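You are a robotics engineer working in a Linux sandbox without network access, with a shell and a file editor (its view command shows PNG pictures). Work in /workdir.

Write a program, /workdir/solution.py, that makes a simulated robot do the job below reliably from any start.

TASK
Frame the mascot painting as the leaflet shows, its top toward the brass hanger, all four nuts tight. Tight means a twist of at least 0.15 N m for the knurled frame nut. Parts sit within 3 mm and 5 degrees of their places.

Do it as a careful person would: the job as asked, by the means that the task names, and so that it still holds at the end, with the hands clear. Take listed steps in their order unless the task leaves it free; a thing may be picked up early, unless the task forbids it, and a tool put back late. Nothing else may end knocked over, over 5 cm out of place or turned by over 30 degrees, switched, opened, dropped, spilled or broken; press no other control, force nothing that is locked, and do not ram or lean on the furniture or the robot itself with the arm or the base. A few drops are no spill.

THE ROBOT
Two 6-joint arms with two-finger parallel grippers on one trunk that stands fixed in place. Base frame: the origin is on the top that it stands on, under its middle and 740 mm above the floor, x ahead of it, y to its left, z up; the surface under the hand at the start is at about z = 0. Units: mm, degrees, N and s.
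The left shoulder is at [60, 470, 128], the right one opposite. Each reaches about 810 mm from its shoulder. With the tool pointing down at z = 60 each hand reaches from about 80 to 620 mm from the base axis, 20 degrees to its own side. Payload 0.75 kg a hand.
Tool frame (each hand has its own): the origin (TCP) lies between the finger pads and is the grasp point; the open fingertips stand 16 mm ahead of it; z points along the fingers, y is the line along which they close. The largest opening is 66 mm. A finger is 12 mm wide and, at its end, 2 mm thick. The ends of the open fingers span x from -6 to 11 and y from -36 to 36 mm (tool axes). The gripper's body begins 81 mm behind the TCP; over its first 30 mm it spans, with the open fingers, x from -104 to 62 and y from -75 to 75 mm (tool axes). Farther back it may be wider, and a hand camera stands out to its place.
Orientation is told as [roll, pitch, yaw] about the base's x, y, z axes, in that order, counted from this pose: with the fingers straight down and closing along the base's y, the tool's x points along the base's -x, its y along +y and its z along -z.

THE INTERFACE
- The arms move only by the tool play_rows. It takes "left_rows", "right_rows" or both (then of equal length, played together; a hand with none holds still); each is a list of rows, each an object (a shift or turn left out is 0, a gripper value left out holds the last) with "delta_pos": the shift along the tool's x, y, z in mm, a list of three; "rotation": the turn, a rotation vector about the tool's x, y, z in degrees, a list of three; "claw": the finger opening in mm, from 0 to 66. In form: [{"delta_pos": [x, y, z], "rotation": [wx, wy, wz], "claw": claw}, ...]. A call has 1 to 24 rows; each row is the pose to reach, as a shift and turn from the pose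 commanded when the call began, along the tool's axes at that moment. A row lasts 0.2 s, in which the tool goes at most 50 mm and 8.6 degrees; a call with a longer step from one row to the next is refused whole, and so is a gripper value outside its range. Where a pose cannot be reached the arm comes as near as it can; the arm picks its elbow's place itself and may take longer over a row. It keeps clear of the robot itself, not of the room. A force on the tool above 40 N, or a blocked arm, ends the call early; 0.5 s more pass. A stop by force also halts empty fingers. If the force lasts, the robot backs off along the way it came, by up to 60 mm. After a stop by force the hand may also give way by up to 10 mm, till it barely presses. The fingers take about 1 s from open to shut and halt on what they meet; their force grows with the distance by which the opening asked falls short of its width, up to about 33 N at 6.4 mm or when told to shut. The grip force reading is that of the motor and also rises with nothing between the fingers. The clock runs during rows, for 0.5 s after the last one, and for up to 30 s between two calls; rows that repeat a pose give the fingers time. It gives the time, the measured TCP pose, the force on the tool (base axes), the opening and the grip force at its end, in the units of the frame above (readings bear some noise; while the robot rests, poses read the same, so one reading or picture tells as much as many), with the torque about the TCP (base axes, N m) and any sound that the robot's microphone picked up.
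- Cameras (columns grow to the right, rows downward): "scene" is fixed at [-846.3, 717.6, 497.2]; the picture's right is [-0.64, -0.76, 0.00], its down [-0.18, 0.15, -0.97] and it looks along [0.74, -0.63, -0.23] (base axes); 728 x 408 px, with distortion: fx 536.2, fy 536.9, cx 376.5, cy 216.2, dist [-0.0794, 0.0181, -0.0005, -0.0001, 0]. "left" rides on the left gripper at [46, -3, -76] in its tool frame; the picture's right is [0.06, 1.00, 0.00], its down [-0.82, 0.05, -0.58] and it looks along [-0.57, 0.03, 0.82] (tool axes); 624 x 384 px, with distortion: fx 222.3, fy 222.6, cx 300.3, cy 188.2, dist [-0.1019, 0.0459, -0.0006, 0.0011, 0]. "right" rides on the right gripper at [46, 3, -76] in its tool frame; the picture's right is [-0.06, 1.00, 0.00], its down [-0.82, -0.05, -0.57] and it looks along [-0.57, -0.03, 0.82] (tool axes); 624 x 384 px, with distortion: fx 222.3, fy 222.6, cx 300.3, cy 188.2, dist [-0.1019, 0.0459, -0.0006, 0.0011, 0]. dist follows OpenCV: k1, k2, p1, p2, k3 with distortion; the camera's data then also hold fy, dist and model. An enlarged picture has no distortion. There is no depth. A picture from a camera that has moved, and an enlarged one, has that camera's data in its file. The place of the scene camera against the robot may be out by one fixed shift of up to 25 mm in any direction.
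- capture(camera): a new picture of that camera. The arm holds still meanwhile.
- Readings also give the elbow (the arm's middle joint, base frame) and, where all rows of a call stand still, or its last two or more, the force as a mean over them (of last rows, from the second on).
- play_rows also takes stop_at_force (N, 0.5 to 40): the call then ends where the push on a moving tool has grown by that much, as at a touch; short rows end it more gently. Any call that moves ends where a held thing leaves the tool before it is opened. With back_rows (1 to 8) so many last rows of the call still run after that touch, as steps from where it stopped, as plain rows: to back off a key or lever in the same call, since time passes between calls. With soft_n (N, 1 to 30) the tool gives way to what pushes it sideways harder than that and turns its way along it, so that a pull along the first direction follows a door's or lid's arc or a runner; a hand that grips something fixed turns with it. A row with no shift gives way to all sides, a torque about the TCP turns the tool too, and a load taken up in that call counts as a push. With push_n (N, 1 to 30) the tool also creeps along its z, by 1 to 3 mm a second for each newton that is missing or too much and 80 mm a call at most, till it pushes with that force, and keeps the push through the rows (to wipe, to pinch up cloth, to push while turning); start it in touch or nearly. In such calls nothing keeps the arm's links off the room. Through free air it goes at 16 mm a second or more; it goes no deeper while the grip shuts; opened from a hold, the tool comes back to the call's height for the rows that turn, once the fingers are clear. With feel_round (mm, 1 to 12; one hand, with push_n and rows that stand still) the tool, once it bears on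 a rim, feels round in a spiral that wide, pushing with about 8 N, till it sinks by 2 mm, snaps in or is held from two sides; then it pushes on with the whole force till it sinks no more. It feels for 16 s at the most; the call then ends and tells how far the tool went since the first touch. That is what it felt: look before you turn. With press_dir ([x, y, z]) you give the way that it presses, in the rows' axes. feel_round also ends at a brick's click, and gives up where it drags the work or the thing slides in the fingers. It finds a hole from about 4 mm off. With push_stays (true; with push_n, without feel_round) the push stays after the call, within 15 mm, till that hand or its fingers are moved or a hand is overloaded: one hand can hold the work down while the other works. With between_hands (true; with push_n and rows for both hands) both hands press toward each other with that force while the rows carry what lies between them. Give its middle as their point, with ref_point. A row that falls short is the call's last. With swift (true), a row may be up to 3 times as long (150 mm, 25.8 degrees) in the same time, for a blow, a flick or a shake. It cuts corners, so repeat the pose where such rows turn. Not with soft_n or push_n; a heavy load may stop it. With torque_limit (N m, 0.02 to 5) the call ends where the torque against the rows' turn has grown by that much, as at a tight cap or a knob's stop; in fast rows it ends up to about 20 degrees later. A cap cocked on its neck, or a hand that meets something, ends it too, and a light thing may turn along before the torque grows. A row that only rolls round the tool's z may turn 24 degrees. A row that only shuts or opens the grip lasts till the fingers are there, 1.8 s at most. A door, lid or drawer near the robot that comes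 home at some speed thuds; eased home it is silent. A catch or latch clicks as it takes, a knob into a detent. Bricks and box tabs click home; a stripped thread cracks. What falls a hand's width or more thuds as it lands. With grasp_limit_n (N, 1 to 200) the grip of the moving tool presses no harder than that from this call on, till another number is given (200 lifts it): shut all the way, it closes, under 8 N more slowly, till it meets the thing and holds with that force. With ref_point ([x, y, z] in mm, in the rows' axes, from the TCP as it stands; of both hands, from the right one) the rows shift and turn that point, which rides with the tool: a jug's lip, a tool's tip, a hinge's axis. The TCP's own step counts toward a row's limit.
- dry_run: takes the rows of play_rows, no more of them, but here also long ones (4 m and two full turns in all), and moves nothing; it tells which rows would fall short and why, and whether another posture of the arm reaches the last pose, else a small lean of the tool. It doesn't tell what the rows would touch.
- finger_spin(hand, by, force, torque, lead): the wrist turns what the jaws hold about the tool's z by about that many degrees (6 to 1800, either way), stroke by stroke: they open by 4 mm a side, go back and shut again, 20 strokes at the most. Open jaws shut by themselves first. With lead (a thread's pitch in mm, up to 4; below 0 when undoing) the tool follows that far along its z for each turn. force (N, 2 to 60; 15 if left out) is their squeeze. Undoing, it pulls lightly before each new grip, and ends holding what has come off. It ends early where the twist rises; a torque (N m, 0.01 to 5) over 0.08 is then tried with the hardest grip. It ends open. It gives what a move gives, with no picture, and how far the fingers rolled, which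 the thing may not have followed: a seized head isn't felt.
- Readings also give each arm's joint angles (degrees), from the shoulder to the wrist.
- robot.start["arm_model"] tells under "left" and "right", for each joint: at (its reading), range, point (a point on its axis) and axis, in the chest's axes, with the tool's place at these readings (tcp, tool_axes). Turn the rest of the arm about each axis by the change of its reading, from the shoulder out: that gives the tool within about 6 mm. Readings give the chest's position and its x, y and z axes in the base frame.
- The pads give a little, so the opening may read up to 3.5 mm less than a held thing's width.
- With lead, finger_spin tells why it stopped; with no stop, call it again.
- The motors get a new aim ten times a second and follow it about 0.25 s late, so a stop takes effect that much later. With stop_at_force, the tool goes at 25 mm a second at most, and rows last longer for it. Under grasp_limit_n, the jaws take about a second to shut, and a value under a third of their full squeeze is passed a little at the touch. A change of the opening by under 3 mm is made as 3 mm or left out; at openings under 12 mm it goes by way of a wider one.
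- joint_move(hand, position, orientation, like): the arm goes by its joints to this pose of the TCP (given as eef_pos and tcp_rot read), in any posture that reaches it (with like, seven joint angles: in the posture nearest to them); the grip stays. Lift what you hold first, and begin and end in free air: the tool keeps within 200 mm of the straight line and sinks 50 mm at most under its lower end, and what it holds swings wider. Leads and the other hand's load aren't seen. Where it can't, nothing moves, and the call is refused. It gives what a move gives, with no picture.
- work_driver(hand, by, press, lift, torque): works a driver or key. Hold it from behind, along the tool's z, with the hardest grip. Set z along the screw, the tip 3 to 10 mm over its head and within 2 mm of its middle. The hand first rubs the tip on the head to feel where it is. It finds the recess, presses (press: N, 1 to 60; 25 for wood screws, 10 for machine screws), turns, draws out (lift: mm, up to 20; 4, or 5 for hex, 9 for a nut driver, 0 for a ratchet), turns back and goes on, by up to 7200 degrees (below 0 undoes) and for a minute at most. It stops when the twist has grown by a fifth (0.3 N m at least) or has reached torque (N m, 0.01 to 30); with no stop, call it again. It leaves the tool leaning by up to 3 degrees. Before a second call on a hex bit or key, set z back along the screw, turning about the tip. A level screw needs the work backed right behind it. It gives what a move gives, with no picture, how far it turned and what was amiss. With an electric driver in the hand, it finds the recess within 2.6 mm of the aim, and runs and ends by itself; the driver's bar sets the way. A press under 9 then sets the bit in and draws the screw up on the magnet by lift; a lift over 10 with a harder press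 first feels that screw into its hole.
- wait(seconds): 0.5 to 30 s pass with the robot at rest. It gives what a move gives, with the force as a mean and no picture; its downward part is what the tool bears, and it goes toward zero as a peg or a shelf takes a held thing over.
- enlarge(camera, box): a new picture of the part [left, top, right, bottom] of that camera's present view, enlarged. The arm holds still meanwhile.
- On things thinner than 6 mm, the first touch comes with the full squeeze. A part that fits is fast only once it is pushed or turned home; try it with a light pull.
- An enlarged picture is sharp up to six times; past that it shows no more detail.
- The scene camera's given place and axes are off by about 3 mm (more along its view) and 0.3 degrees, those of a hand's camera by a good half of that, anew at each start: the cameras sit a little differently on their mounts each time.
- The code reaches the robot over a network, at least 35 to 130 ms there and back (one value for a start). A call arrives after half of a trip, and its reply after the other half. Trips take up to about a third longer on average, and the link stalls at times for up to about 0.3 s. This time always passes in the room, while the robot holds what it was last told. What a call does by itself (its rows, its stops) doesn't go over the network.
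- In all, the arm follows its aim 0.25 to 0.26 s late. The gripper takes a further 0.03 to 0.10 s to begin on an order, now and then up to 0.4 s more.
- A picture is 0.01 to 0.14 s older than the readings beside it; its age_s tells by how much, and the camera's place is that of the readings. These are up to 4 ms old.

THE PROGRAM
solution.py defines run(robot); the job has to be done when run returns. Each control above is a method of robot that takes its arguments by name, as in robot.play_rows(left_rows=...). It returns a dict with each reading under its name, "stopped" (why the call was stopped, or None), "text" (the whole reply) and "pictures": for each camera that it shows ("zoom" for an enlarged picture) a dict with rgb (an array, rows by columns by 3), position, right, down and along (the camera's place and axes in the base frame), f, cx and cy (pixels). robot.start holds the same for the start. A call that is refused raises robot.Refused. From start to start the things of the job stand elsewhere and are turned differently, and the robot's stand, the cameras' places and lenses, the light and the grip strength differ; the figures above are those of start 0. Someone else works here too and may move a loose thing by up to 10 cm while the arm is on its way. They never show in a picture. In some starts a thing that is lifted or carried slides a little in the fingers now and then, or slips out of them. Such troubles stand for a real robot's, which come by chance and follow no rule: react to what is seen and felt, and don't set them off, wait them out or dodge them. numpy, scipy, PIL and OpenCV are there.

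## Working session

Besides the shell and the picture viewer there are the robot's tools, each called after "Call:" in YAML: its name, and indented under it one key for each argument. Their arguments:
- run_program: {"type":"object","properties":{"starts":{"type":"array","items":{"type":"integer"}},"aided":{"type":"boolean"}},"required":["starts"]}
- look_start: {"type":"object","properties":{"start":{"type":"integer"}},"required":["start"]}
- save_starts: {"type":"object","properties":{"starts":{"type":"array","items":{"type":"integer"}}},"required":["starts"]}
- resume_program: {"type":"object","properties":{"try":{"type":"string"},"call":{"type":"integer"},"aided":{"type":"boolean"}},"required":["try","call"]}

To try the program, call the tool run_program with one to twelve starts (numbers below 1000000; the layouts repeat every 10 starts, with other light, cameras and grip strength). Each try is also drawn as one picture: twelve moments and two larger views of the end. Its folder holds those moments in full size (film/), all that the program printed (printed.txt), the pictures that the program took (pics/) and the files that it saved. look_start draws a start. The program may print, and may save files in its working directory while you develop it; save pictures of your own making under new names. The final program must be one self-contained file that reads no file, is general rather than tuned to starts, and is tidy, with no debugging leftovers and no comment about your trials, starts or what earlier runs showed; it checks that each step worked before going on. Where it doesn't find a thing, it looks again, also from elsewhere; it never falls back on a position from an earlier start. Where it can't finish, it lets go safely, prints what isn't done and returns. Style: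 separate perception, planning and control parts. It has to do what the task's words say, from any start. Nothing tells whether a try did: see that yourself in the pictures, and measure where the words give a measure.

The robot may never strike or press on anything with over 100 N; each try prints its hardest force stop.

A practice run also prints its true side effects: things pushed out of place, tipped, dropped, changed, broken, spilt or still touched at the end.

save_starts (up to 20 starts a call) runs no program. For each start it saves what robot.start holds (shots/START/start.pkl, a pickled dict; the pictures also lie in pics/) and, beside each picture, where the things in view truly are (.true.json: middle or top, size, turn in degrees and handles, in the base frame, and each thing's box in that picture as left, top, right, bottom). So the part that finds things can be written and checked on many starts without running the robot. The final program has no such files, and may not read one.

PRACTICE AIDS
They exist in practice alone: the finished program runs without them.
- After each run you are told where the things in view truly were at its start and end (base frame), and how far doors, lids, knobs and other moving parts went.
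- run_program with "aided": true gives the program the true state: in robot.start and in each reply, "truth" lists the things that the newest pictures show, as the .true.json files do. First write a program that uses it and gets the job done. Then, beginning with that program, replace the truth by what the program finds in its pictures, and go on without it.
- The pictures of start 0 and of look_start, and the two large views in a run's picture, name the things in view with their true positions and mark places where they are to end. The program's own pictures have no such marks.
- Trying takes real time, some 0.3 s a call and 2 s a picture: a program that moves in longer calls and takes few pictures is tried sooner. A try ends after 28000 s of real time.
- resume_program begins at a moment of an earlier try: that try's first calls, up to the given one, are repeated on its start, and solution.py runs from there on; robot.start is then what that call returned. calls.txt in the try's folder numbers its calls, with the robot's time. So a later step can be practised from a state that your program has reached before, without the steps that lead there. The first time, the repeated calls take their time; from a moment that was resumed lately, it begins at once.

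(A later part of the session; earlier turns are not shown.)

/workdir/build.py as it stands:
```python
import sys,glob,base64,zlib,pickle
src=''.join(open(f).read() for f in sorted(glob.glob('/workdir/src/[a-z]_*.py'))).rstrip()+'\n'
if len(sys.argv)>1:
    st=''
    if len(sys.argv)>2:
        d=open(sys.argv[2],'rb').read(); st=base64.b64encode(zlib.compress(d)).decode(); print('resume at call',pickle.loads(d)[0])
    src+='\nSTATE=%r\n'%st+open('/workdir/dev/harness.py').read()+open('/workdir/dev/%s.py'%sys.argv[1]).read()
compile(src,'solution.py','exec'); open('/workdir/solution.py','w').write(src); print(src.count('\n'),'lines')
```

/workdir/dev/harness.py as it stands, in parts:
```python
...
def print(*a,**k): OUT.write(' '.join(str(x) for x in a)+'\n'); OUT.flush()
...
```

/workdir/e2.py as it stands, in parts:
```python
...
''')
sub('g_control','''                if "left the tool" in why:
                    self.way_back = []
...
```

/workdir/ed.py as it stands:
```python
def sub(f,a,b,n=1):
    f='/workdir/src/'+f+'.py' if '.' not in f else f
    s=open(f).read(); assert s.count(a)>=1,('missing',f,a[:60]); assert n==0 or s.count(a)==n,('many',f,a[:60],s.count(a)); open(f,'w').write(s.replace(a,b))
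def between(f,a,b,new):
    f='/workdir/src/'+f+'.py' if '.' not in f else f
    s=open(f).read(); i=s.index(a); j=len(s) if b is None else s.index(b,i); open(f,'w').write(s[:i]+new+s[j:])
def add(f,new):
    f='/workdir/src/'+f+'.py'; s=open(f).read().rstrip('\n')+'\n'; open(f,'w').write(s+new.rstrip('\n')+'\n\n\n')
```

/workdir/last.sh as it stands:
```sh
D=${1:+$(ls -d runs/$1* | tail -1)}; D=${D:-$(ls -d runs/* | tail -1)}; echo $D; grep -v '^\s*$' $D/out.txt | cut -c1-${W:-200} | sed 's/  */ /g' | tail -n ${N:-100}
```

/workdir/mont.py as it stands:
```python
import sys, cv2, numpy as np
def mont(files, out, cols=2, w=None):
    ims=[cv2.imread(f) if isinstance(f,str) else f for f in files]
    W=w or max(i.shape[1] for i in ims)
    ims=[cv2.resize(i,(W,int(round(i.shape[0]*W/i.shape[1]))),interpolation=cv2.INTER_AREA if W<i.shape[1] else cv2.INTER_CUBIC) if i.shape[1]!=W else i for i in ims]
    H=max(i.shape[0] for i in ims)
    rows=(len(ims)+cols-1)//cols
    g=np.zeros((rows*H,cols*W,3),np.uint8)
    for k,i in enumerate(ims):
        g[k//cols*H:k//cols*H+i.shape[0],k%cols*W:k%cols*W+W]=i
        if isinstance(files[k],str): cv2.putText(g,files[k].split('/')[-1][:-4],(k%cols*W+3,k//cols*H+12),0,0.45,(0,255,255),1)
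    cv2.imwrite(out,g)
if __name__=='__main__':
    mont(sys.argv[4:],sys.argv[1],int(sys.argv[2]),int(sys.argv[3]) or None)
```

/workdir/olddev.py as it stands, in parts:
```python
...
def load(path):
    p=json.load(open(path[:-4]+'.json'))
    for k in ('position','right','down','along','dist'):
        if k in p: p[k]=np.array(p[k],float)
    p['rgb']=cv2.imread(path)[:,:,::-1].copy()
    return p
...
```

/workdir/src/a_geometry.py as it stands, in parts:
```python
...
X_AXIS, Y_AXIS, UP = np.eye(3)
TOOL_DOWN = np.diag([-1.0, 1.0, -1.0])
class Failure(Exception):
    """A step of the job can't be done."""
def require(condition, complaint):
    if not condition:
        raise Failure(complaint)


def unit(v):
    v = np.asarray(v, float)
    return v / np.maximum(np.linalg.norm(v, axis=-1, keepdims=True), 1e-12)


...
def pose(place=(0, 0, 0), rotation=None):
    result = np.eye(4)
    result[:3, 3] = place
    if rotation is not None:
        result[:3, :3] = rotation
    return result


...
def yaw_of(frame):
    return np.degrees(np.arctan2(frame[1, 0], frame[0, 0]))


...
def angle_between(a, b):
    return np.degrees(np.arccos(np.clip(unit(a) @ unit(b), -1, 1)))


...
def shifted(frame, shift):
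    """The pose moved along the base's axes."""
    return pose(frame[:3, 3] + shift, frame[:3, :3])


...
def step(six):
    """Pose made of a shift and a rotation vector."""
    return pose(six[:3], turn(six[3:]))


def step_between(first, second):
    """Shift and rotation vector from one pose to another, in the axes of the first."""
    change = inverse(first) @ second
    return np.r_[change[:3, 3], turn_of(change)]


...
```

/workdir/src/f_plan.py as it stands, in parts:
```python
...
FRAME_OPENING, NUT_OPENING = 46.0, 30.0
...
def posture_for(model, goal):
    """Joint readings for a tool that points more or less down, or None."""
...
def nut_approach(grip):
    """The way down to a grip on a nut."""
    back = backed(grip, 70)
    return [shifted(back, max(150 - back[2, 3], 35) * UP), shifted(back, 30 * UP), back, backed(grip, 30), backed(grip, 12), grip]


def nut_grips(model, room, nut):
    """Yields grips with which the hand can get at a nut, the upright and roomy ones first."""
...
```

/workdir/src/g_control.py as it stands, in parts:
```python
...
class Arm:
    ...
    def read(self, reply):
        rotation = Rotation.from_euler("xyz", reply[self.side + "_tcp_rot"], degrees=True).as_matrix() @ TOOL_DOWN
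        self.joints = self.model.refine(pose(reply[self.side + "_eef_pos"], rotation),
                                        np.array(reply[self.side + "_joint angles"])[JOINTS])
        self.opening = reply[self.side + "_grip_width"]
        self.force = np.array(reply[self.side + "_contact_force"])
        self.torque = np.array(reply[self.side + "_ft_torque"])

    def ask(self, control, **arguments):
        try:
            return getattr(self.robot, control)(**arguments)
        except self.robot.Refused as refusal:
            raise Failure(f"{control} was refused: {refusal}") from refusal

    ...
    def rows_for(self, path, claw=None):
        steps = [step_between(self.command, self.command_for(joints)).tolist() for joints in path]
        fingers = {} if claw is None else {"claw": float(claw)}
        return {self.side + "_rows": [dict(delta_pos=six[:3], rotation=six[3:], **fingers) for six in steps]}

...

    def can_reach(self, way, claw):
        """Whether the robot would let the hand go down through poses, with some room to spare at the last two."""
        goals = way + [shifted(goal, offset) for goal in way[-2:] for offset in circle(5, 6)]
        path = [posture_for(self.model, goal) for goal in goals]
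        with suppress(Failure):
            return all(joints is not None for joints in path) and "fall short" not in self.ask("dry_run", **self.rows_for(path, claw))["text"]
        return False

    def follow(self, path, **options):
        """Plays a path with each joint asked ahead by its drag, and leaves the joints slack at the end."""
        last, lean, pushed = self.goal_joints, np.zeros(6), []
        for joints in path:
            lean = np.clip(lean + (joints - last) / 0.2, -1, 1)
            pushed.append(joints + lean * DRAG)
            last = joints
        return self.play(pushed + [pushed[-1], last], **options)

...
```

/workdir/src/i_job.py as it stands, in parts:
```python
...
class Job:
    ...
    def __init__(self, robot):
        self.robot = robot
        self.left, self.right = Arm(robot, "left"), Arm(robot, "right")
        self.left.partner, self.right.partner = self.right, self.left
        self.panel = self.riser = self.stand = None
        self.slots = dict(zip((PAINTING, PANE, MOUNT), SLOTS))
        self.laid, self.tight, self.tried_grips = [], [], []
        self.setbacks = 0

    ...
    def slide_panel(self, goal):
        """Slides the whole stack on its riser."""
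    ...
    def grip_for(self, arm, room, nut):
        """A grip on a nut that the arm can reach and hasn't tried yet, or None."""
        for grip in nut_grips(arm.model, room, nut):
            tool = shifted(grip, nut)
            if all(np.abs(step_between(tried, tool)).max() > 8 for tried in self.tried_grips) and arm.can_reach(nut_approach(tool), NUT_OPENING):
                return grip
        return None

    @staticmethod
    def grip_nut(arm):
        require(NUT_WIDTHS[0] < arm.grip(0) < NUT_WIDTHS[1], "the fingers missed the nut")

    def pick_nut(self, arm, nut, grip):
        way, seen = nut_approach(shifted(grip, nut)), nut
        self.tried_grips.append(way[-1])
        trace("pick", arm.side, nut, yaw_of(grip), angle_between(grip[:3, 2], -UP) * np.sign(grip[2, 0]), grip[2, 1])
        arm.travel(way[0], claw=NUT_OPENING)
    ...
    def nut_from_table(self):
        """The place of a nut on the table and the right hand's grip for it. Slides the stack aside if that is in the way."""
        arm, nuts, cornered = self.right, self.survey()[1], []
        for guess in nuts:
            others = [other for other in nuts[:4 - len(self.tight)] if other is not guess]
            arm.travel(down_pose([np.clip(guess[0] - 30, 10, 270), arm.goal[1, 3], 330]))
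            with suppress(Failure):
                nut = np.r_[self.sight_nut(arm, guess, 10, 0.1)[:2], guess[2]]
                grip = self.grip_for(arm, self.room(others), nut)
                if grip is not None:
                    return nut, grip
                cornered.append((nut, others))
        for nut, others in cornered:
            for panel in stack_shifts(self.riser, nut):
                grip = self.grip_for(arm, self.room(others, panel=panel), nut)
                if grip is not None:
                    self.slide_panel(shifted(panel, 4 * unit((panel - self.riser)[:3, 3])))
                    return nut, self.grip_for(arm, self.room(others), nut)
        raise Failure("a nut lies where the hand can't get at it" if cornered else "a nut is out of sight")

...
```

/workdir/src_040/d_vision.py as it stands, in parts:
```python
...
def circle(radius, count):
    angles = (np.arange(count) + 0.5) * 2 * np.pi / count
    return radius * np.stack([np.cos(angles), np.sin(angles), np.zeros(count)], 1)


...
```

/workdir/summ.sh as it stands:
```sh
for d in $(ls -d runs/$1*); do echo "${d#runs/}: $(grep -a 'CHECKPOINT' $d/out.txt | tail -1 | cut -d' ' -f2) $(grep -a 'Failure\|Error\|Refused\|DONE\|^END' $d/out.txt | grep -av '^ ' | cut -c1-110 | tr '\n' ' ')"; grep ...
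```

```bash
cd /workdir && cat > dry.py <<'E'
exec(open('lib.py').read())
import re
st,log,views=pickle.load(open(glob.glob('runs/'+sys.argv[1]+'*')[0]+'/log.pkl','rb'))
seen=set(); last=None
for i,(n,kw,r) in enumerate(log):
    if n in('play_rows','joint_move') and isinstance(r,dict): last=r
    if n=='dry_run' and 'right_rows' in kw:
        T0=pose(last['right_eef_pos'],Rotation.from_euler('xyz',last['right_tcp_rot'],degrees=True).as_matrix()@TOOL_DOWN)
        rows=kw['right_rows']
        if len(rows)<18: continue
        T=T0@step(np.r_[rows[5]['delta_pos'],rows[5]['rotation']]); t=r['text']
        print(T[:3,3].round(),round(np.degrees(np.arctan2(-T[1,2],-T[0,2]))),round(angle_between(T[:3,2],-UP)),round(yaw_of(T)),re.findall(r'row \d+: [^;]*; short by [\d.]+ mm',t)[:1], re.findall(r'fall short[^(]*',t)[:1])
E
python3 dry.py 046 | sed 's/the arm would meet the robot.s //g'; grep -a "^nut\|^locate" runs/046*/out.txt | cut -c1-150
```

```text
[ 80. -42.  20.] -49 17 -137 ["row 5: body; short by 11.0 mm"] ['fall short: row 5, 6, 7, 8, 9, 10, 11, 13, 14, 15, 16, 17, 18 ']
[ 76. -45.  20.] -49 17 43 ['row 1: joint 6 at its end (1 is at the shoulder); short by 75.0 mm'] ['fall short: row 1, 2, 3, 4, 5, 6, 7, 8, 9, 10, 11, 12, 13, 14, 15, 16, 17, 18 ']
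[ 79. -42.  20.] -70 17 -157 ["row 6: body; short by 9.0 mm"] ['fall short: row 6, 9, 10, 14, 15, 16, 17 ']
[ 74. -44.  20.] -70 17 23 ['row 1: joint 6 at its end (1 is at the shoulder); short by 104.0 mm'] ['fall short: row 1, 2, 3, 4, 5, 6, 7, 8, 9, 10, 11, 12, 13, 14, 15, 16, 17, 18 ']
[ 78. -42.  20.] -81 17 -167 ["row 16: body; short by 6.0 mm"] ['fall short: row 16 ']
[ 79. -42.  20.] -59 17 -147 ["row 5: body; short by 5.0 mm"] ['fall short: row 5, 6, 8, 9, 10, 11, 13, 14, 15, 16, 17, 18 ']
[ 75. -45.  20.] -59 17 33 ['row 1: joint 6 at its end (1 is at the shoulder); short by 90.0 mm'] ['fall short: row 1, 2, 3, 4, 5, 6, 7, 8, 9, 10, 11, 12, 13, 14, 15, 16, 17, 18 ']
[ 73. -43.  20.] -81 17 13 ['row 1: joint 6 at its end (1 is at the shoulder); short by 115.0 mm'] ['fall short: row 1, 2, 3, 4, 5, 6, 7, 8, 9, 10, 11, 12, 13, 14, 15, 16, 17, 18 ']
[ 79. -42.  20.] -59 17 -147 ["row 5: body; short by 5.0 mm"] ['fall short: row 5, 6, 8, 9, 10, 11, 13, 14, 15, 16, 17, 18 ']
[ 75. -45.  20.] -59 17 33 ['row 1: joint 6 at its end (1 is at the shoulder); short by 90.0 mm'] ['fall short: row 1, 2, 3, 4, 5, 6, 7, 8, 9, 10, 11, 12, 13, 14, 15, 16, 17, 18 ']
[ 79. -42.  20.] -70 17 -157 ["row 6: body; short by 9.0 mm"] ['fall short: row 6, 9, 10, 14, 15, 16, 17 ']
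[ 74. -44.  20.] -70 17 23 ['row 1: joint 6 at its end (1 is at the shoulder); short by 104.0 mm'] ['fall short: row 1, 2, 3, 4, 5, 6, 7, 8, 9, 10, 11, 12, 13, 14, 15, 16, 17, 18 ']
[ 80. -42.  20.] -49 17 -137 ["row 5: body; short by 11.0 mm"] ['fall short: row 5, 6, 7, 8, 9, 10, 11, 13, 14, 15, 16, 17, 18 ']
[ 76. -45.  20.] -49 17 43 ['row 1: joint 6 at its end (1 is at the shoulder); short by 75.0 mm'] ['fall short: row 1, 2, 3, 4, 5, 6, 7, 8, 9, 10, 11, 12, 13, 14, 15, 16, 17, 18 ']
[ 78. -42.  20.] -81 17 -167 ["row 16: body; short by 6.0 mm"] ['fall short: row 16 ']
[ 73. -43.  20.] -81 17 13 ['row 1: joint 6 at its end (1 is at the shoulder); short by 115.0 mm'] ['fall short: row 1, 2, 3, 4, 5, 6, 7, 8, 9, 10, 11, 12, 13, 14, 15, 16, 17, 18 ']
[ 80. -42.  20.] -49 17 -137 ["row 5: body; short by 11.0 mm"] ['fall short: row 5, 6, 7, 8, 9, 10, 11, 13, 14, 15, 16, 17, 18 ']
[ 76. -45.  20.] -49 17 43 ['row 1: joint 6 at its end (1 is at the shoulder); short by 75.0 mm'] ['fall short: row 1, 2, 3, 4, 5, 6, 7, 8, 9, 10, 11, 12, 13, 14, 15, 16, 17, 18 ']
[ 79. -42.  20.] -59 17 -147 ["row 5: body; short by 5.0 mm"] ['fall short: row 5, 6, 8, 9, 10, 11, 13, 14, 15, 16, 17, 18 ']
[ 75. -45.  20.] -59 17 33 ['row 1: joint 6 at its end (1 is at the shoulder); short by 90.0 mm'] ['fall short: row 1, 2, 3, 4, 5, 6, 7, 8, 9, 10, 11, 12, 13, 14, 15, 16, 17, 18 ']
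locate 1 0.88 0.86 [-1.38  0.41  0.37] [-0.43 -0.99  0.26 -0.16  0.08 -0.2 ] [168.89  52.56] [([173.0, 52.0, 61.0], -90.0)]
locate 3 0.91 0.84 [0.21 0.7  0.09] [-0.53 -0.89  0.11 -0.17  0.06 -0.08] [168.64  52.56] [([173.0, 52.0, 61.0], -90.0)]
nut 7 0.8 60 [ 73.9 -34.4   6.5] [ 1.95  1.55 -0.01]
```

```bash
cd /workdir && cat > e1.py <<'E'
from ed import *
between('g_control','    def can_reach(','    def follow(','''    def can_reach(self, way, claw, spare=6):
        """Whether the robot would let the hand go down through poses, with room to spare round the last two."""
        goals = way + [shifted(goal, offset) for goal in way[-2:] for offset in circle(spare, 6)]
        path = [posture_for(self.model, goal) for goal in goals]
        with suppress(Failure):
            require(all(joints is not None for joints in path), "no posture reaches that far")
            rolling = np.linspace(self.goal_joints, np.r_[self.goal_joints[:5], path[0][5]], 4)[1:]
            return "fall short" not in self.ask("dry_run", **self.rows_for([*rolling, *path], claw))["text"]
        return False

''')
between('i_job','        for grip in nut_grips(arm.model, room, nut):','    @staticmethod','''        for spare in (6, 1):
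            for grip in nut_grips(arm.model, room, nut):
                way = nut_approach(shifted(grip, nut))
                if all(np.abs(step_between(tried, way[-1])).max() > 8 for tried in self.tried_grips) and arm.can_reach(way, NUT_OPENING, spare):
                    return grip
        return None

''')
sub('i_job','''        raise Failure("a nut lies where the hand can't get at it" if''','''        self.tried_grips = []
        raise Failure("a nut lies where the hand can't get at it" if''')
sub('i_job','self.slide_panel(shifted(panel, 4 * unit((panel - self.riser)[:3, 3])))','self.slide_panel(shifted(panel, 3 * unit((panel - self.riser)[:3, 3])))')
E
python3 e1.py; python3 build.py x10 runs/040_start8/ck_framed.pkl
```

```text
resume at call 280
2193 lines
```

Call:
resume_program:
  try: "040_start8"
  call: 280
  aided: true

```text
start 8: the program ran to its end; ended at 786 s after 222 calls; force stops 0; side effects: none; picture: runs/047_start8/film.png
truly, at the start (base frame, mm): mascot painting middle [129.0, 222.0, 86.0], turned 5.0 degrees; cream window mount middle [121.0, 318.0, 86.0], turned 5.0 degrees; clear acrylic pane middle [125.0, 270.0, 86.0], turned 5.0 degrees; red picture frame middle [205.0, -176.0, 6.0], turned -87.0 degrees; knurled frame nut middle [76.0, -33.0, 7.0], turned -95.0 degrees; knurled frame nut middle [28.0, -83.0, 7.0], turned -82.0 degrees; knurled frame nut middle [13.0, -257.0, 7.0], turned -64.0 degrees; knurled frame nut middle [-7.0, -307.0, 7.0], turned -80.0 degrees; slotted sheet stand middle [125.0, 268.0, 13.0], turned -85.0 degrees; frame back panel middle [174.0, 50.0, 61.0], turned -90.0 degrees; leaflet middle [473.0, -22.0, 133.0], turned -108.0 degrees
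truly, at the end (base frame, mm): mascot painting middle [158.0, 52.0, 54.0], turned -90.0 degrees; cream window mount middle [159.0, 52.0, 56.0], turned -90.0 degrees; clear acrylic pane middle [159.0, 53.0, 59.0], turned -90.0 degrees; red picture frame middle [159.0, 53.0, 66.0], turned -90.0 degrees; knurled frame nut middle [92.0, -33.0, 79.0], turned -18.0 degrees; knurled frame nut middle [28.0, -83.0, 7.0], turned -82.0 degrees; knurled frame nut middle [13.0, -257.0, 7.0], turned -64.0 degrees; knurled frame nut middle [-7.0, -307.0, 7.0], turned -80.0 degrees; frame back panel middle [172.0, 53.0, 61.0], turned -90.0 degrees; slotted sheet stand middle [125.0, 270.0, 13.0], turned -85.0 degrees; leaflet middle [473.0, -22.0, 133.0], turned -108.0 degrees
```

```bash
cd /workdir && N=94 W=170 sh last.sh | grep -v "^at frame\|^locate\|^dab\|^nut\|^ [A-Za-z~^]"
```

```text
runs/047_start8
on stack [] [] []
slide panel [24.46 25.33 0.01]
pick right [ 73.96 -34.43 6.5 ] -140.0 0.0 0.31
at nut r t519 p [ 76.1 -37.3 21.4] dp [ 0.4 -0.6 -0.2] dq [-0.01 -0.11 0.22 -0.09 -0.2 0.18] F [ 0.6 0. -1.3] M [-0.07 0.05 0.04] w 30.4
slide panel [-25.33 -25.85 -0.97]
pick right [138.12 43.02 67. ] 180.0 0.0 0.0
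at nut r t574 p [143.1 47.2 80.2] dp [-0.8 0.1 1.3] dq [ 0.06 -0.12 -0.04 0.08 0.1 0.15] F [ 0.3 -0.1 -0.4] M [ 0.05 -0.03 0.01] w 30.4
in hand 21 1.0 [ 1.25 0.79 12.47] [ 0.01 0. -1. ]
stud 20 0.78 0.95 [1.21 0. 0.19]
stroke 0 5.64 158 [-0.56 -2.08 12.16] [([93.0, -33.0, 84.0], 150.0)] [([172.0, 53.0, 61.0], -90.0)]
stroke 0 5.06 159 [-0.27 -1.42 6.06] [([92.0, -31.0, 84.0], -33.0)] [([172.0, 54.0, 61.0], -90.0)]
stroke 0 4.9 159 [-0.43 -1.39 6.62] [([92.0, -31.0, 83.0], 147.0)] [([172.0, 54.0, 61.0], -90.0)]
stroke 0 4.06 159 [-0.57 -1.11 7.57] [([92.0, -31.0, 83.0], -33.0)] [([172.0, 55.0, 61.0], -90.0)]
stroke 0 3.55 159 [-0.7 -0.8 8.38] [([92.0, -31.0, 82.0], 147.0)] [([173.0, 55.0, 61.0], -90.0)]
stroke 0 3.24 159 [-0.16 -0.81 9. ] [([92.0, -31.0, 82.0], -32.0)] [([172.0, 55.0, 61.0], -90.0)]
stroke 0 2.77 160 [-0.71 -0.77 9.66] [([92.0, -30.0, 81.0], 147.0)] [([172.0, 55.0, 61.0], -90.0)]
stroke 0 2.18 159 [-0.77 0.35 10.18] [([92.0, -31.0, 81.0], -33.0)] [([172.0, 55.0, 61.0], -90.0)]
stroke 0 1.61 159 [-0.45 -2.21 9.33] [([93.0, -31.0, 80.0], 147.0)] [([173.0, 55.0, 61.0], -90.0)]
stroke 0 1.19 158 [ 0.05 -2.81 10.46] [([93.0, -31.0, 80.0], -33.0)] [([173.0, 54.0, 61.0], -90.0)]
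stroke 0 0.64 158 [ 0.07 -2.78 11.42] [([92.0, -31.0, 79.0], 148.0)] [([173.0, 55.0, 61.0], -90.0)]
stroke 0 -0.06 158 [-0.23 -2.04 11.28] [([93.0, -32.0, 79.0], -11.0)] [([173.0, 54.0, 61.0], -90.0)]
STOP [ 89.91 -29.33 91.04] stopped in row 3 (right hand): the torque grew by the amount asked; the commanded pose is now the measured one []
stroke 1 0.55 -25 [ 0. 3.05 11.49] [([92.0, -32.0, 79.0], -14.0)] [([173.0, 54.0, 61.0], -90.0)]
proof 0.06 [0.22 0.21]
stroke 2 0.51 -21 [ 0.48 3.57 11.75] [([92.0, -31.0, 79.0], -18.0)] [([173.0, 54.0, 61.0], -90.0)]
slide panel [-0.59 -2.37 0.54]
END t 785.4 calls 502 views 40 cpu 12
```

```bash
cd /workdir && python3 build.py xa && rm -rf src_048 && cp -r src src_048
```

```text
2187 lines
```

Call:
run_program:
  starts: [100,101,102,103,104,105,106,107,108,109,110,111]
  aided: true

```text
start 100: the program ran to its end; ended at 1540 s after 987 calls; force stops 0; side effects: none; picture: runs/048_start100/film.png
truly, at the start (base frame, mm): mascot painting middle [204.0, 187.0, 86.0], turned -6.0 degrees; cream window mount middle [214.0, 283.0, 86.0], turned -6.0 degrees; clear acrylic pane middle [209.0, 235.0, 86.0], turned -6.0 degrees; red picture frame middle [196.0, -274.0, 6.0], turned -99.0 degrees; knurled frame nut middle [46.0, -143.0, 7.0], turned -96.0 degrees; knurled frame nut middle [39.0, -243.0, 7.0], turned -65.0 degrees; knurled frame nut middle [43.0, -319.0, 7.0], turned -82.0 degrees; knurled frame nut middle [-24.0, -274.0, 7.0], turned -81.0 degrees; leaflet middle [425.0, -130.0, 133.0], turned -85.0 degrees; frame back panel middle [174.0, -50.0, 61.0], turned -90.0 degrees; slotted sheet stand middle [209.0, 233.0, 13.0], turned -96.0 degrees
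truly, at the end (base frame, mm): mascot painting middle [161.0, -48.0, 53.0], turned -89.0 degrees; cream window mount middle [161.0, -48.0, 56.0], turned -89.0 degrees; clear acrylic pane middle [161.0, -48.0, 59.0], turned -89.0 degrees; red picture frame middle [162.0, -48.0, 66.0], turned -89.0 degrees; knurled frame nut middle [230.0, -133.0, 79.0], turned 96.0 degrees; knurled frame nut middle [94.0, 36.0, 79.0], turned 7.0 degrees; knurled frame nut middle [98.0, -136.0, 79.0], turned 83.0 degrees; knurled frame nut middle [226.0, 39.0, 79.0], turned 135.0 degrees; frame back panel middle [176.0, -48.0, 61.0], turned -89.0 degrees; slotted sheet stand middle [209.0, 235.0, 13.0], turned -96.0 degrees; leaflet middle [425.0, -130.0, 133.0], turned -85.0 degrees

start 101: the program ran to its end; ended at 1374 s after 916 calls; force stops 0; side effects: none; picture: runs/048_start101/film.png
truly, at the start (base frame, mm): mascot painting middle [158.0, 199.0, 86.0], turned 6.0 degrees; cream window mount middle [148.0, 294.0, 86.0], turned 6.0 degrees; clear acrylic pane middle [153.0, 246.0, 86.0], turned 6.0 degrees; red picture frame middle [226.0, -225.0, 6.0], turned -84.0 degrees; knurled frame nut middle [82.0, -130.0, 7.0], turned -73.0 degrees; knurled frame nut middle [-6.0, -217.0, 7.0], turned -60.0 degrees; knurled frame nut middle [17.0, -325.0, 7.0], turned -55.0 degrees; slotted sheet stand middle [153.0, 245.0, 13.0], turned -84.0 degrees; frame back panel middle [174.0, 50.0, 61.0], turned -90.0 degrees; leaflet middle [466.0, -65.0, 133.0], turned -81.0 degrees
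truly, at the end (base frame, mm): mascot painting middle [162.0, 49.0, 53.0], turned -90.0 degrees; cream window mount middle [162.0, 49.0, 56.0], turned -90.0 degrees; clear acrylic pane middle [162.0, 49.0, 59.0], turned -90.0 degrees; red picture frame middle [162.0, 50.0, 66.0], turned -90.0 degrees; knurled frame nut middle [97.0, -36.0, 79.0], turned -7.0 degrees; knurled frame nut middle [229.0, -36.0, 79.0], turned 149.0 degrees; knurled frame nut middle [96.0, 136.0, 79.0], turned 128.0 degrees; knurled frame nut middle [228.0, 136.0, 79.0], turned 144.0 degrees; frame back panel middle [176.0, 50.0, 61.0], turned -90.0 degrees; slotted sheet stand middle [153.0, 247.0, 13.0], turned -84.0 degrees; leaflet middle [466.0, -65.0, 133.0], turned -81.0 degrees

start 102: the program ran to its end; ended at 1388 s after 827 calls; force stops 0; side effects: none; picture: runs/048_start102/film.png
truly, at the start (base frame, mm): mascot painting middle [177.0, 158.0, 86.0], turned 13.0 degrees; cream window mount middle [155.0, 252.0, 86.0], turned 13.0 degrees; clear acrylic pane middle [166.0, 205.0, 86.0], turned 13.0 degrees; red picture frame middle [195.0, -246.0, 6.0], turned -82.0 degrees; knurled frame nut middle [-4.0, -157.0, 7.0], turned -123.0 degrees; knurled frame nut middle [62.0, -271.0, 7.0], turned -107.0 degrees; knurled frame nut middle [-3.0, -218.0, 7.0], turned -82.0 degrees; knurled frame nut middle [74.0, -351.0, 7.0], turned -85.0 degrees; leaflet middle [468.0, -86.0, 133.0], turned -101.0 degrees; frame back panel middle [174.0, -50.0, 61.0], turned -90.0 degrees; slotted sheet stand middle [166.0, 203.0, 13.0], turned -77.0 degrees
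truly, at the end (base frame, mm): mascot painting middle [155.0, -53.0, 53.0], turned -91.0 degrees; cream window mount middle [155.0, -53.0, 56.0], turned -91.0 degrees; clear acrylic pane middle [155.0, -53.0, 59.0], turned -91.0 degrees; red picture frame middle [156.0, -52.0, 66.0], turned -91.0 degrees; knurled frame nut middle [91.0, 35.0, 79.0], turned 28.0 degrees; knurled frame nut middle [223.0, 33.0, 79.0], turned 106.0 degrees; knurled frame nut middle [87.0, -136.0, 79.0], turned 157.0 degrees; knurled frame nut middle [219.0, -139.0, 79.0], turned -46.0 degrees; frame back panel middle [169.0, -52.0, 61.0], turned -91.0 degrees; slotted sheet stand middle [166.0, 205.0, 13.0], turned -77.0 degrees; leaflet middle [468.0, -86.0, 133.0], turned -101.0 degrees

start 103: the program ran to its end; ended at 1425 s after 910 calls; force stops 0; side effects: none; picture: runs/048_start103/film.png
truly, at the start (base frame, mm): mascot painting middle [212.0, 262.0, 86.0], turned 25.0 degrees; cream window mount middle [171.0, 349.0, 86.0], turned 25.0 degrees; clear acrylic pane middle [191.0, 306.0, 86.0], turned 25.0 degrees; red picture frame middle [189.0, -243.0, 6.0], turned -87.0 degrees; knurled frame nut middle [71.0, -100.0, 7.0], turned -61.0 degrees; knurled frame nut middle [40.0, -156.0, 7.0], turned -55.0 degrees; knurled frame nut middle [7.0, -242.0, 7.0], turned -106.0 degrees; knurled frame nut middle [63.0, -269.0, 7.0], turned -107.0 degrees; slotted sheet stand middle [192.0, 304.0, 13.0], turned -65.0 degrees; frame back panel middle [174.0, 50.0, 61.0], turned -90.0 degrees; leaflet middle [480.0, 4.0, 133.0], turned -83.0 degrees
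truly, at the end (base frame, mm): mascot painting middle [158.0, 48.0, 53.0], turned -91.0 degrees; cream window mount middle [158.0, 48.0, 56.0], turned -91.0 degrees; clear acrylic pane middle [158.0, 48.0, 59.0], turned -91.0 degrees; red picture frame middle [159.0, 50.0, 66.0], turned -91.0 degrees; knurled frame nut middle [222.0, -39.0, 79.0], turned 108.0 degrees; knurled frame nut middle [94.0, 136.0, 79.0], turned 76.0 degrees; knurled frame nut middle [91.0, -36.0, 79.0], turned -9.0 degrees; knurled frame nut middle [226.0, 133.0, 79.0], turned 55.0 degrees; frame back panel middle [172.0, 48.0, 61.0], turned -91.0 degrees; slotted sheet stand middle [191.0, 306.0, 13.0], turned -65.0 degrees; leaflet middle [480.0, 4.0, 133.0], turned -83.0 degrees

start 104: the program ran to its end; ended at 80 s after 64 calls; force stops 0; side effects: none; picture: runs/048_start104/film.png
truly, at the start (base frame, mm): mascot painting middle [177.0, 211.0, 86.0], turned -9.0 degrees; cream window mount middle [193.0, 306.0, 86.0], turned -9.0 degrees; clear acrylic pane middle [185.0, 258.0, 86.0], turned -9.0 degrees; red picture frame middle [215.0, -186.0, 6.0], turned -70.0 degrees; knurled frame nut middle [76.0, -179.0, 7.0], turned -96.0 degrees; knurled frame nut middle [-2.0, -222.0, 7.0], turned -123.0 degrees; knurled frame nut middle [133.0, -340.0, 7.0], turned -87.0 degrees; frame back panel middle [174.0, 50.0, 61.0], turned -90.0 degrees; leaflet middle [452.0, 186.0, 133.0], turned -76.0 degrees; slotted sheet stand middle [185.0, 257.0, 13.0], turned -99.0 degrees
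truly, at the end (base frame, mm): mascot painting middle [177.0, 211.0, 86.0], turned -9.0 degrees; cream window mount middle [193.0, 306.0, 86.0], turned -9.0 degrees; clear acrylic pane middle [185.0, 258.0, 86.0], turned -9.0 degrees; red picture frame middle [215.0, -186.0, 6.0], turned -70.0 degrees; knurled frame nut middle [56.0, -112.0, 7.0], turned -102.0 degrees; knurled frame nut middle [76.0, -179.0, 7.0], turned -96.0 degrees; knurled frame nut middle [-2.0, -222.0, 7.0], turned -123.0 degrees; knurled frame nut middle [133.0, -340.0, 7.0], turned -87.0 degrees; slotted sheet stand middle [185.0, 257.0, 13.0], turned -99.0 degrees; frame back panel middle [174.0, 50.0, 61.0], turned -90.0 degrees; leaflet middle [452.0, 186.0, 133.0], turned -76.0 degrees

start 105: the program ran to its end; ended at 1424 s after 932 calls; force stops 0; side effects: none; picture: runs/048_start105/film.png
truly, at the start (base frame, mm): mascot painting middle [230.0, 214.0, 86.0], turned 17.0 degrees; cream window mount middle [202.0, 306.0, 86.0], turned 17.0 degrees; clear acrylic pane middle [216.0, 260.0, 86.0], turned 17.0 degrees; red picture frame middle [214.0, -181.0, 6.0], turned -77.0 degrees; knurled frame nut middle [-31.0, -121.0, 7.0], turned -102.0 degrees; knurled frame nut middle [19.0, -174.0, 7.0], turned -125.0 degrees; knurled frame nut middle [45.0, -287.0, 7.0], turned -55.0 degrees; slotted sheet stand middle [217.0, 258.0, 13.0], turned -73.0 degrees; leaflet middle [475.0, 42.0, 133.0], turned -96.0 degrees; frame back panel middle [174.0, 50.0, 61.0], turned -90.0 degrees
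truly, at the end (base frame, mm): mascot painting middle [158.0, 49.0, 53.0], turned -90.0 degrees; cream window mount middle [158.0, 49.0, 56.0], turned -90.0 degrees; clear acrylic pane middle [158.0, 49.0, 59.0], turned -90.0 degrees; red picture frame middle [159.0, 50.0, 66.0], turned -90.0 degrees; knurled frame nut middle [92.0, -36.0, 79.0], turned -9.0 degrees; knurled frame nut middle [225.0, 135.0, 79.0], turned 59.0 degrees; knurled frame nut middle [224.0, -37.0, 79.0], turned 102.0 degrees; knurled frame nut middle [93.0, 136.0, 79.0], turned 77.0 degrees; frame back panel middle [172.0, 49.0, 61.0], turned -90.0 degrees; slotted sheet stand middle [217.0, 258.0, 13.0], turned -73.0 degrees; leaflet middle [475.0, 42.0, 133.0], turned -96.0 degrees

start 106: the program ran to its end; ended at 1397 s after 884 calls; force stops 0; side effects: none; picture: runs/048_start106/film.png
truly, at the start (base frame, mm): mascot painting middle [107.0, 195.0, 86.0], turned -30.0 degrees; cream window mount middle [155.0, 278.0, 86.0], turned -30.0 degrees; clear acrylic pane middle [131.0, 236.0, 86.0], turned -30.0 degrees; red picture frame middle [271.0, -334.0, 6.0], turned -97.0 degrees; knurled frame nut middle [169.0, -161.0, 7.0], turned -65.0 degrees; knurled frame nut middle [67.0, -172.0, 7.0], turned -116.0 degrees; knurled frame nut middle [130.0, -314.0, 7.0], turned -96.0 degrees; knurled frame nut middle [137.0, -374.0, 7.0], turned -61.0 degrees; leaflet middle [403.0, 65.0, 133.0], turned -86.0 degrees; frame back panel middle [174.0, -50.0, 61.0], turned -90.0 degrees; slotted sheet stand middle [130.0, 235.0, 13.0], turned -120.0 degrees
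truly, at the end (base frame, mm): mascot painting middle [155.0, -53.0, 53.0], turned -91.0 degrees; cream window mount middle [155.0, -53.0, 56.0], turned -91.0 degrees; clear acrylic pane middle [155.0, -53.0, 59.0], turned -91.0 degrees; red picture frame middle [156.0, -51.0, 66.0], turned -91.0 degrees; knurled frame nut middle [91.0, 35.0, 79.0], turned 83.0 degrees; knurled frame nut middle [223.0, 33.0, 79.0], turned 142.0 degrees; knurled frame nut middle [89.0, -137.0, 79.0], turned 135.0 degrees; knurled frame nut middle [221.0, -139.0, 79.0], turned 4.0 degrees; frame back panel middle [170.0, -52.0, 61.0], turned -91.0 degrees; slotted sheet stand middle [130.0, 235.0, 13.0], turned -120.0 degrees; leaflet middle [403.0, 65.0, 133.0], turned -86.0 degrees

start 107: the program ran to its end; ended at 1397 s after 858 calls; force stops 0; side effects: none; picture: runs/048_start107/film.png
truly, at the start (base frame, mm): mascot painting middle [160.0, 207.0, 86.0], turned 31.0 degrees; cream window mount middle [111.0, 290.0, 86.0], turned 31.0 degrees; clear acrylic pane middle [135.0, 248.0, 86.0], turned 31.0 degrees; red picture frame middle [206.0, -265.0, 6.0], turned -93.0 degrees; knurled frame nut middle [34.0, -114.0, 7.0], turned -63.0 degrees; knurled frame nut middle [80.0, -226.0, 7.0], turned -93.0 degrees; knurled frame nut middle [87.0, -294.0, 7.0], turned -60.0 degrees; knurled frame nut middle [-8.0, -341.0, 7.0], turned -111.0 degrees; leaflet middle [435.0, -65.0, 133.0], turned -84.0 degrees; frame back panel middle [174.0, -50.0, 61.0], turned -90.0 degrees; slotted sheet stand middle [136.0, 247.0, 13.0], turned -59.0 degrees
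truly, at the end (base frame, mm): mascot painting middle [157.0, -52.0, 53.0], turned -92.0 degrees; cream window mount middle [157.0, -52.0, 56.0], turned -92.0 degrees; clear acrylic pane middle [157.0, -51.0, 59.0], turned -92.0 degrees; red picture frame middle [157.0, -51.0, 66.0], turned -91.0 degrees; knurled frame nut middle [93.0, 36.0, 79.0], turned 100.0 degrees; knurled frame nut middle [225.0, 33.0, 79.0], turned 123.0 degrees; knurled frame nut middle [221.0, -139.0, 79.0], turned 117.0 degrees; knurled frame nut middle [89.0, -136.0, 79.0], turned -59.0 degrees; frame back panel middle [171.0, -52.0, 61.0], turned -91.0 degrees; slotted sheet stand middle [133.0, 252.0, 13.0], turned -59.0 degrees; leaflet middle [435.0, -65.0, 133.0], turned -84.0 degrees

start 108: the program ran to its end; ended at 1609 s after 1010 calls; force stops 0; side effects: none; picture: runs/048_start108/film.png
truly, at the start (base frame, mm): mascot painting middle [129.0, 222.0, 86.0], turned 5.0 degrees; cream window mount middle [121.0, 318.0, 86.0], turned 5.0 degrees; clear acrylic pane middle [125.0, 270.0, 86.0], turned 5.0 degrees; red picture frame middle [205.0, -176.0, 6.0], turned -87.0 degrees; knurled frame nut middle [76.0, -33.0, 7.0], turned -95.0 degrees; knurled frame nut middle [28.0, -83.0, 7.0], turned -82.0 degrees; knurled frame nut middle [13.0, -257.0, 7.0], turned -64.0 degrees; knurled frame nut middle [-7.0, -307.0, 7.0], turned -80.0 degrees; slotted sheet stand middle [125.0, 268.0, 13.0], turned -85.0 degrees; frame back panel middle [174.0, 50.0, 61.0], turned -90.0 degrees
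truly, at the end (base frame, mm): mascot painting middle [154.0, 49.0, 53.0], turned -91.0 degrees; cream window mount middle [154.0, 49.0, 56.0], turned -91.0 degrees; clear acrylic pane middle [154.0, 49.0, 59.0], turned -91.0 degrees; red picture frame middle [155.0, 50.0, 66.0], turned -91.0 degrees; knurled frame nut middle [90.0, 137.0, 79.0], turned -46.0 degrees; knurled frame nut middle [222.0, 135.0, 79.0], turned -28.0 degrees; knurled frame nut middle [87.0, -35.0, 79.0], turned 44.0 degrees; knurled frame nut middle [219.0, -37.0, 79.0], turned 70.0 degrees; slotted sheet stand middle [125.0, 271.0, 13.0], turned -85.0 degrees; frame back panel middle [168.0, 50.0, 61.0], turned -91.0 degrees; leaflet middle [473.0, -22.0, 133.0], turned -108.0 degrees

start 109: the program ran to its end; ended at 1392 s after 855 calls; force stops 0; side effects: none; picture: runs/048_start109/film.png
truly, at the start (base frame, mm): mascot painting middle [189.0, 135.0, 86.0], turned -19.0 degrees; cream window mount middle [221.0, 226.0, 86.0], turned -19.0 degrees; clear acrylic pane middle [205.0, 180.0, 86.0], turned -19.0 degrees; red picture frame middle [193.0, -262.0, 6.0], turned -73.0 degrees; knurled frame nut middle [20.0, -136.0, 7.0], turned -84.0 degrees; knurled frame nut middle [-20.0, -219.0, 7.0], turned -76.0 degrees; knurled frame nut middle [-6.0, -345.0, 7.0], turned -96.0 degrees; knurled frame nut middle [45.0, -305.0, 7.0], turned -74.0 degrees; leaflet middle [494.0, -48.0, 133.0], turned -92.0 degrees; frame back panel middle [174.0, -50.0, 61.0], turned -90.0 degrees; slotted sheet stand middle [204.0, 179.0, 13.0], turned -109.0 degrees
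truly, at the end (base frame, mm): mascot painting middle [156.0, -52.0, 53.0], turned -91.0 degrees; cream window mount middle [156.0, -52.0, 56.0], turned -91.0 degrees; clear acrylic pane middle [157.0, -51.0, 59.0], turned -91.0 degrees; red picture frame middle [157.0, -51.0, 66.0], turned -91.0 degrees; knurled frame nut middle [221.0, -139.0, 79.0], turned 144.0 degrees; knurled frame nut middle [224.0, 33.0, 79.0], turned 133.0 degrees; knurled frame nut middle [92.0, 36.0, 79.0], turned -83.0 degrees; knurled frame nut middle [89.0, -136.0, 79.0], turned 70.0 degrees; frame back panel middle [170.0, -52.0, 61.0], turned -91.0 degrees; slotted sheet stand middle [205.0, 183.0, 13.0], turned -108.0 degrees; leaflet middle [494.0, -48.0, 133.0], turned -92.0 degrees

start 110: the program ran to its end; ended at 1484 s after 938 calls; force stops 0; side effects: none; picture: runs/048_start110/film.png
truly, at the start (base frame, mm): mascot painting middle [204.0, 187.0, 86.0], turned -6.0 degrees; cream window mount middle [214.0, 283.0, 86.0], turned -6.0 degrees; clear acrylic pane middle [209.0, 235.0, 86.0], turned -6.0 degrees; red picture frame middle [196.0, -274.0, 6.0], turned -99.0 degrees; knurled frame nut middle [46.0, -143.0, 7.0], turned -97.0 degrees; knurled frame nut middle [39.0, -243.0, 7.0], turned -65.0 degrees; knurled frame nut middle [43.0, -319.0, 7.0], turned -82.0 degrees; knurled frame nut middle [-24.0, -274.0, 7.0], turned -81.0 degrees; leaflet middle [424.0, -130.0, 133.0], turned -85.0 degrees; slotted sheet stand middle [209.0, 233.0, 13.0], turned -96.0 degrees; frame back panel middle [174.0, -50.0, 61.0], turned -90.0 degrees
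truly, at the end (base frame, mm): mascot painting middle [159.0, -50.0, 53.0], turned -91.0 degrees; cream window mount middle [159.0, -50.0, 56.0], turned -91.0 degrees; clear acrylic pane middle [159.0, -50.0, 59.0], turned -91.0 degrees; red picture frame middle [160.0, -50.0, 66.0], turned -91.0 degrees; knurled frame nut middle [224.0, -136.0, 79.0], turned 91.0 degrees; knurled frame nut middle [92.0, -134.0, 79.0], turned 159.0 degrees; knurled frame nut middle [227.0, 36.0, 79.0], turned 64.0 degrees; knurled frame nut middle [95.0, 38.0, 79.0], turned -14.0 degrees; frame back panel middle [174.0, -50.0, 61.0], turned -91.0 degrees; slotted sheet stand middle [209.0, 235.0, 13.0], turned -96.0 degrees; leaflet middle [424.0, -130.0, 133.0], turned -85.0 degrees

start 111: the program ran to its end; ended at 1433 s after 980 calls; force stops 0; side effects: none; picture: runs/048_start111/film.png
truly, at the start (base frame, mm): mascot painting middle [158.0, 199.0, 86.0], turned 6.0 degrees; cream window mount middle [148.0, 294.0, 86.0], turned 6.0 degrees; clear acrylic pane middle [153.0, 246.0, 86.0], turned 6.0 degrees; red picture frame middle [226.0, -225.0, 6.0], turned -84.0 degrees; knurled frame nut middle [50.0, -55.0, 7.0], turned -91.0 degrees; knurled frame nut middle [82.0, -130.0, 7.0], turned -73.0 degrees; knurled frame nut middle [-6.0, -217.0, 7.0], turned -60.0 degrees; knurled frame nut middle [17.0, -325.0, 7.0], turned -55.0 degrees; slotted sheet stand middle [153.0, 245.0, 13.0], turned -84.0 degrees; frame back panel middle [174.0, 50.0, 61.0], turned -90.0 degrees
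truly, at the end (base frame, mm): mascot painting middle [159.0, 50.0, 53.0], turned -90.0 degrees; cream window mount middle [159.0, 50.0, 56.0], turned -90.0 degrees; clear acrylic pane middle [159.0, 51.0, 59.0], turned -90.0 degrees; red picture frame middle [160.0, 50.0, 66.0], turned -90.0 degrees; knurled frame nut middle [93.0, -35.0, 79.0], turned -8.0 degrees; knurled frame nut middle [226.0, 136.0, 79.0], turned 126.0 degrees; knurled frame nut middle [225.0, -36.0, 79.0], turned 144.0 degrees; knurled frame nut middle [94.0, 137.0, 79.0], turned -137.0 degrees; slotted sheet stand middle [153.0, 245.0, 13.0], turned -84.0 degrees; frame back panel middle [173.0, 51.0, 61.0], turned -90.0 degrees; leaflet middle [466.0, -65.0, 133.0], turned -81.0 degrees
```

```bash
cd /workdir && sh summ.sh 048
```

```text
048_start100: tight4 DONE END t 1539.7 calls 987 views 217 cpu 46 
      1 fasten a nut won't go down its stud
048_start101: tight4 DONE END t 1373.6 calls 916 views 193 cpu 49 
      1 fasten the nut isn't where it should be
048_start102: tight4 DONE END t 1387.7 calls 827 views 189 cpu 41 
048_start103: tight4 DONE END t 1425.1 calls 910 views 193 cpu 48 
048_start104:  <run_path>.Failure: the right arm can't reach [130.  38. 320.] END t 77.9 calls 64 views 29 cpu 6 
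      1 calibrate_arms the views of the back panel disagree
      1 calibrate_arms the right arm can't reach [130.  38. 260.]
      1 calibrate_arms the right arm can't reach [130.  38. 280.]
      1 calibrate_arms the right arm can't reach [130.  38. 300.]
      1 calibrate_arms the right arm can't reach [130.  38. 320.]
048_start105: tight4 DONE END t 1423.7 calls 932 views 197 cpu 49 
      1 fasten the right arm was stopped: the held thing left the tool; the commanded pose is now the measured one
048_start106: tight4 DONE END t 1396.8 calls 884 views 195 cpu 43 
      1 fasten the nut isn't where it should be
048_start107: tight4 DONE END t 1396.8 calls 858 views 186 cpu 43 
048_start108: tight4 DONE END t 1608.1 calls 1010 views 208 cpu 50 
      1 centre_panel the stack won't go back to its place
048_start109: tight4 DONE END t 1391.8 calls 855 views 183 cpu 40 
048_start110: tight4 DONE END t 1483.5 calls 938 views 207 cpu 46 
      1 fasten a nut won't go down its stud
048_start111: tight4 DONE END t 1432.5 calls 980 views 202 cpu 53 
      1 fasten the right arm was stopped: the held thing left the tool; the commanded pose is now the measured one
      1 centre_panel the stack won't go back to its place
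```

```bash
cd /workdir && grep -a "^sight\|^panel" runs/048_start104/out.txt | sed 's/  */ /g' | cut -c1-140 | sed -n '1p;7,8p;13,14p'; for s in 100 101 102 103 105 106 107 108 109 110 111; do echo -n "$s: "; grep -a "^sight" runs/048_start$s/out.txt | tail -1 | sed 's/  */ /g' | cut -c13-140; grep -a "^locate" runs/048_start$s/out.txt | sed -n '1p;$p' | sed 's/  */ /g' | sed 's/.*\] \(\[[^]]*\] \[(\)/   \1/' | tr '\n' ' '; echo; done; grep -a -h -A1 "PROOF" runs/048_start1*/out.txt | grep -v "^nut\|^--" | sed 's/  */ /g; s/0\././g' | cut -c1-200 | head -8; grep -a -c "NO PROOF" runs/048_start1*/out.txt | cut -c15-
```

```text
panel 0.86 [156. 66.] 0.0
sight right 0.81 [ 1.7 1.1 0.9 1.6 12.1 0.8] [149.63 48.37] 0.11
sight right 0.9 [ 1.6 1.3 1. 1.7 12.6 0.5 1.5] [149.66 48.86] 0.11
sight left 0.76 [ 1.6 1.5 0.8 1.6 12.6 0.5 1.5 20.3 0.7 0.7] [159.39 47.83] -0.94
sight right 0.83 [ 1.6 1. 1. 1.5 12.6 0.5 1.5 20.7 0.7 0.7 1.2] [159.41 47.26] -0.94
100: 0.88 [2.5 1.1 1.2 2.2 2.4 2. 1.6 0.8 1.1 1.4 1.5 1.5 1.4] [148.19 -50.77] -0.28
   [161.75 -50.01] [([174.0, -50.0, 61.0], -90.0)]    [163.5 -48.25] [([176.0, -48.0, 61.0], -89.0)] 
101: 0.9 [2. 1. 1.5 1.2 0.7 1.5 1.1 0.9 0.9 1.2 1.4 0.7 0.7] [157.46 49.74] 0.8
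   [171.24 49.83] [([174.0, 50.0, 61.0], -90.0)]    [173.3 49.44] [([176.0, 50.0, 61.0], -90.0)] 
102: 0.82 [0.7 0.6 1.7 1.9 0.9 1.2 0.8 2. 0.4 0.8 1.5 1.3 1.1] [163.46 -51.67] -0.73
   [177.56 -51.92] [([174.0, -50.0, 61.0], -90.0)]    [173.37 -53.63] [([169.0, -52.0, 61.0], -91.0)] 
103: 0.93 [1.6 0.9 1.1 1.3 1.2 1.2 1. 1.3 1.1 1.3 1. 1.3 0.7] [158.44 45.68] 0.5
   [172.87 45.51] [([174.0, 50.0, 61.0], -90.0)]    [171.42 44.78] [([172.0, 48.0, 61.0], -91.0)] 
105: 0.9 [1.4 1.3 0.8 1.5 0.8 1.7 0.8 0.9 0.6 1. 1.8 0.8 1.2] [162.21 45.01] -0.84
   [175.73 45.4 ] [([174.0, 50.0, 61.0], -90.0)]    [174.54 45.14] [([172.0, 49.0, 61.0], -90.0)] 
106: 0.86 [1.2 0.6 1.4 2.2 1.7 1.4 2.1 0.6 1.5 1.9 2.4 2.6 1.1] [164.27 -51.33] -0.34
   [178.04 -51.45] [([174.0, -50.0, 61.0], -90.0)]    [174.56 -52.42] [([170.0, -52.0, 61.0], -91.0)] 
107: 0.85 [2. 1. 0.8 2.2 1.3 1.7 0.9 1.2 1.8 1. 1.3 0.9 1. ] [160.45 -52.61] 0.82
   [175. -52.67] [([174.0, -50.0, 61.0], -90.0)]    [171.96 -54.09] [([171.0, -52.0, 61.0], -91.0)] 
108: 0.9 [2. 0.4 0.7 2. 0.7 1.3 1.7 1.2 1.1 0.9 0.9 0.7 0.7] [158.49 49.96] 0.33
   [172.07 50.21] [([174.0, 50.0, 61.0], -90.0)]    [166.91 49.8 ] [([168.0, 50.0, 61.0], -91.0)] 
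109: 0.83 [ 1.4 0.5 1.7 0.8 15.1 14. 3.6 0.3 1.3 0.9 1.3 0.4 1.4] [160.19 -51.34] -0.19
   [174.88 -52.21] [([174.0, -50.0, 61.0], -90.0)]    [171.18 -52.99] [([170.0, -52.0, 61.0], -91.0)] 
110: 0.91 [2.5 1.1 1.5 1.9 2.1 2.9 1.6 1. 1.2 1.1 1.6 1.2 1.1] [149.96 -50.99] -0.48
   [163.68 -50.19] [([174.0, -50.0, 61.0], -90.0)]    [163.48 -50.2 ] [([174.0, -50.0, 61.0], -91.0)] 
111: 0.89 [1.7 0.4 1.3 1.7 1.1 1.3 1.1 0.8 1. 0.6 0.9 1. 1. ] [158.3 49.36] 0.71
   [172.02 49.48] [([174.0, 50.0, 61.0], -90.0)]    [170.91 48.81] [([173.0, 51.0, 61.0], -90.0)] 
NO PROOF .06 [-.01 -. .07 .03 -.01 .02 .02 -. ]
NO PROOF .08 [-.01 . -.03 .03 -.02 -.01 . . ]
NO PROOF .06 [.07 .01 .05 .06 .03 .03 .03 .02]
NO PROOF .08 [ . .04 .05 -.01 .03 .02 . .07]
100/out.txt:0
101/out.txt:3
102/out.txt:0
103/out.txt:0
104/out.txt:0
105/out.txt:0
106/out.txt:0
107/out.txt:1
108/out.txt:0
109/out.txt:0
110/out.txt:0
111/out.txt:0
```

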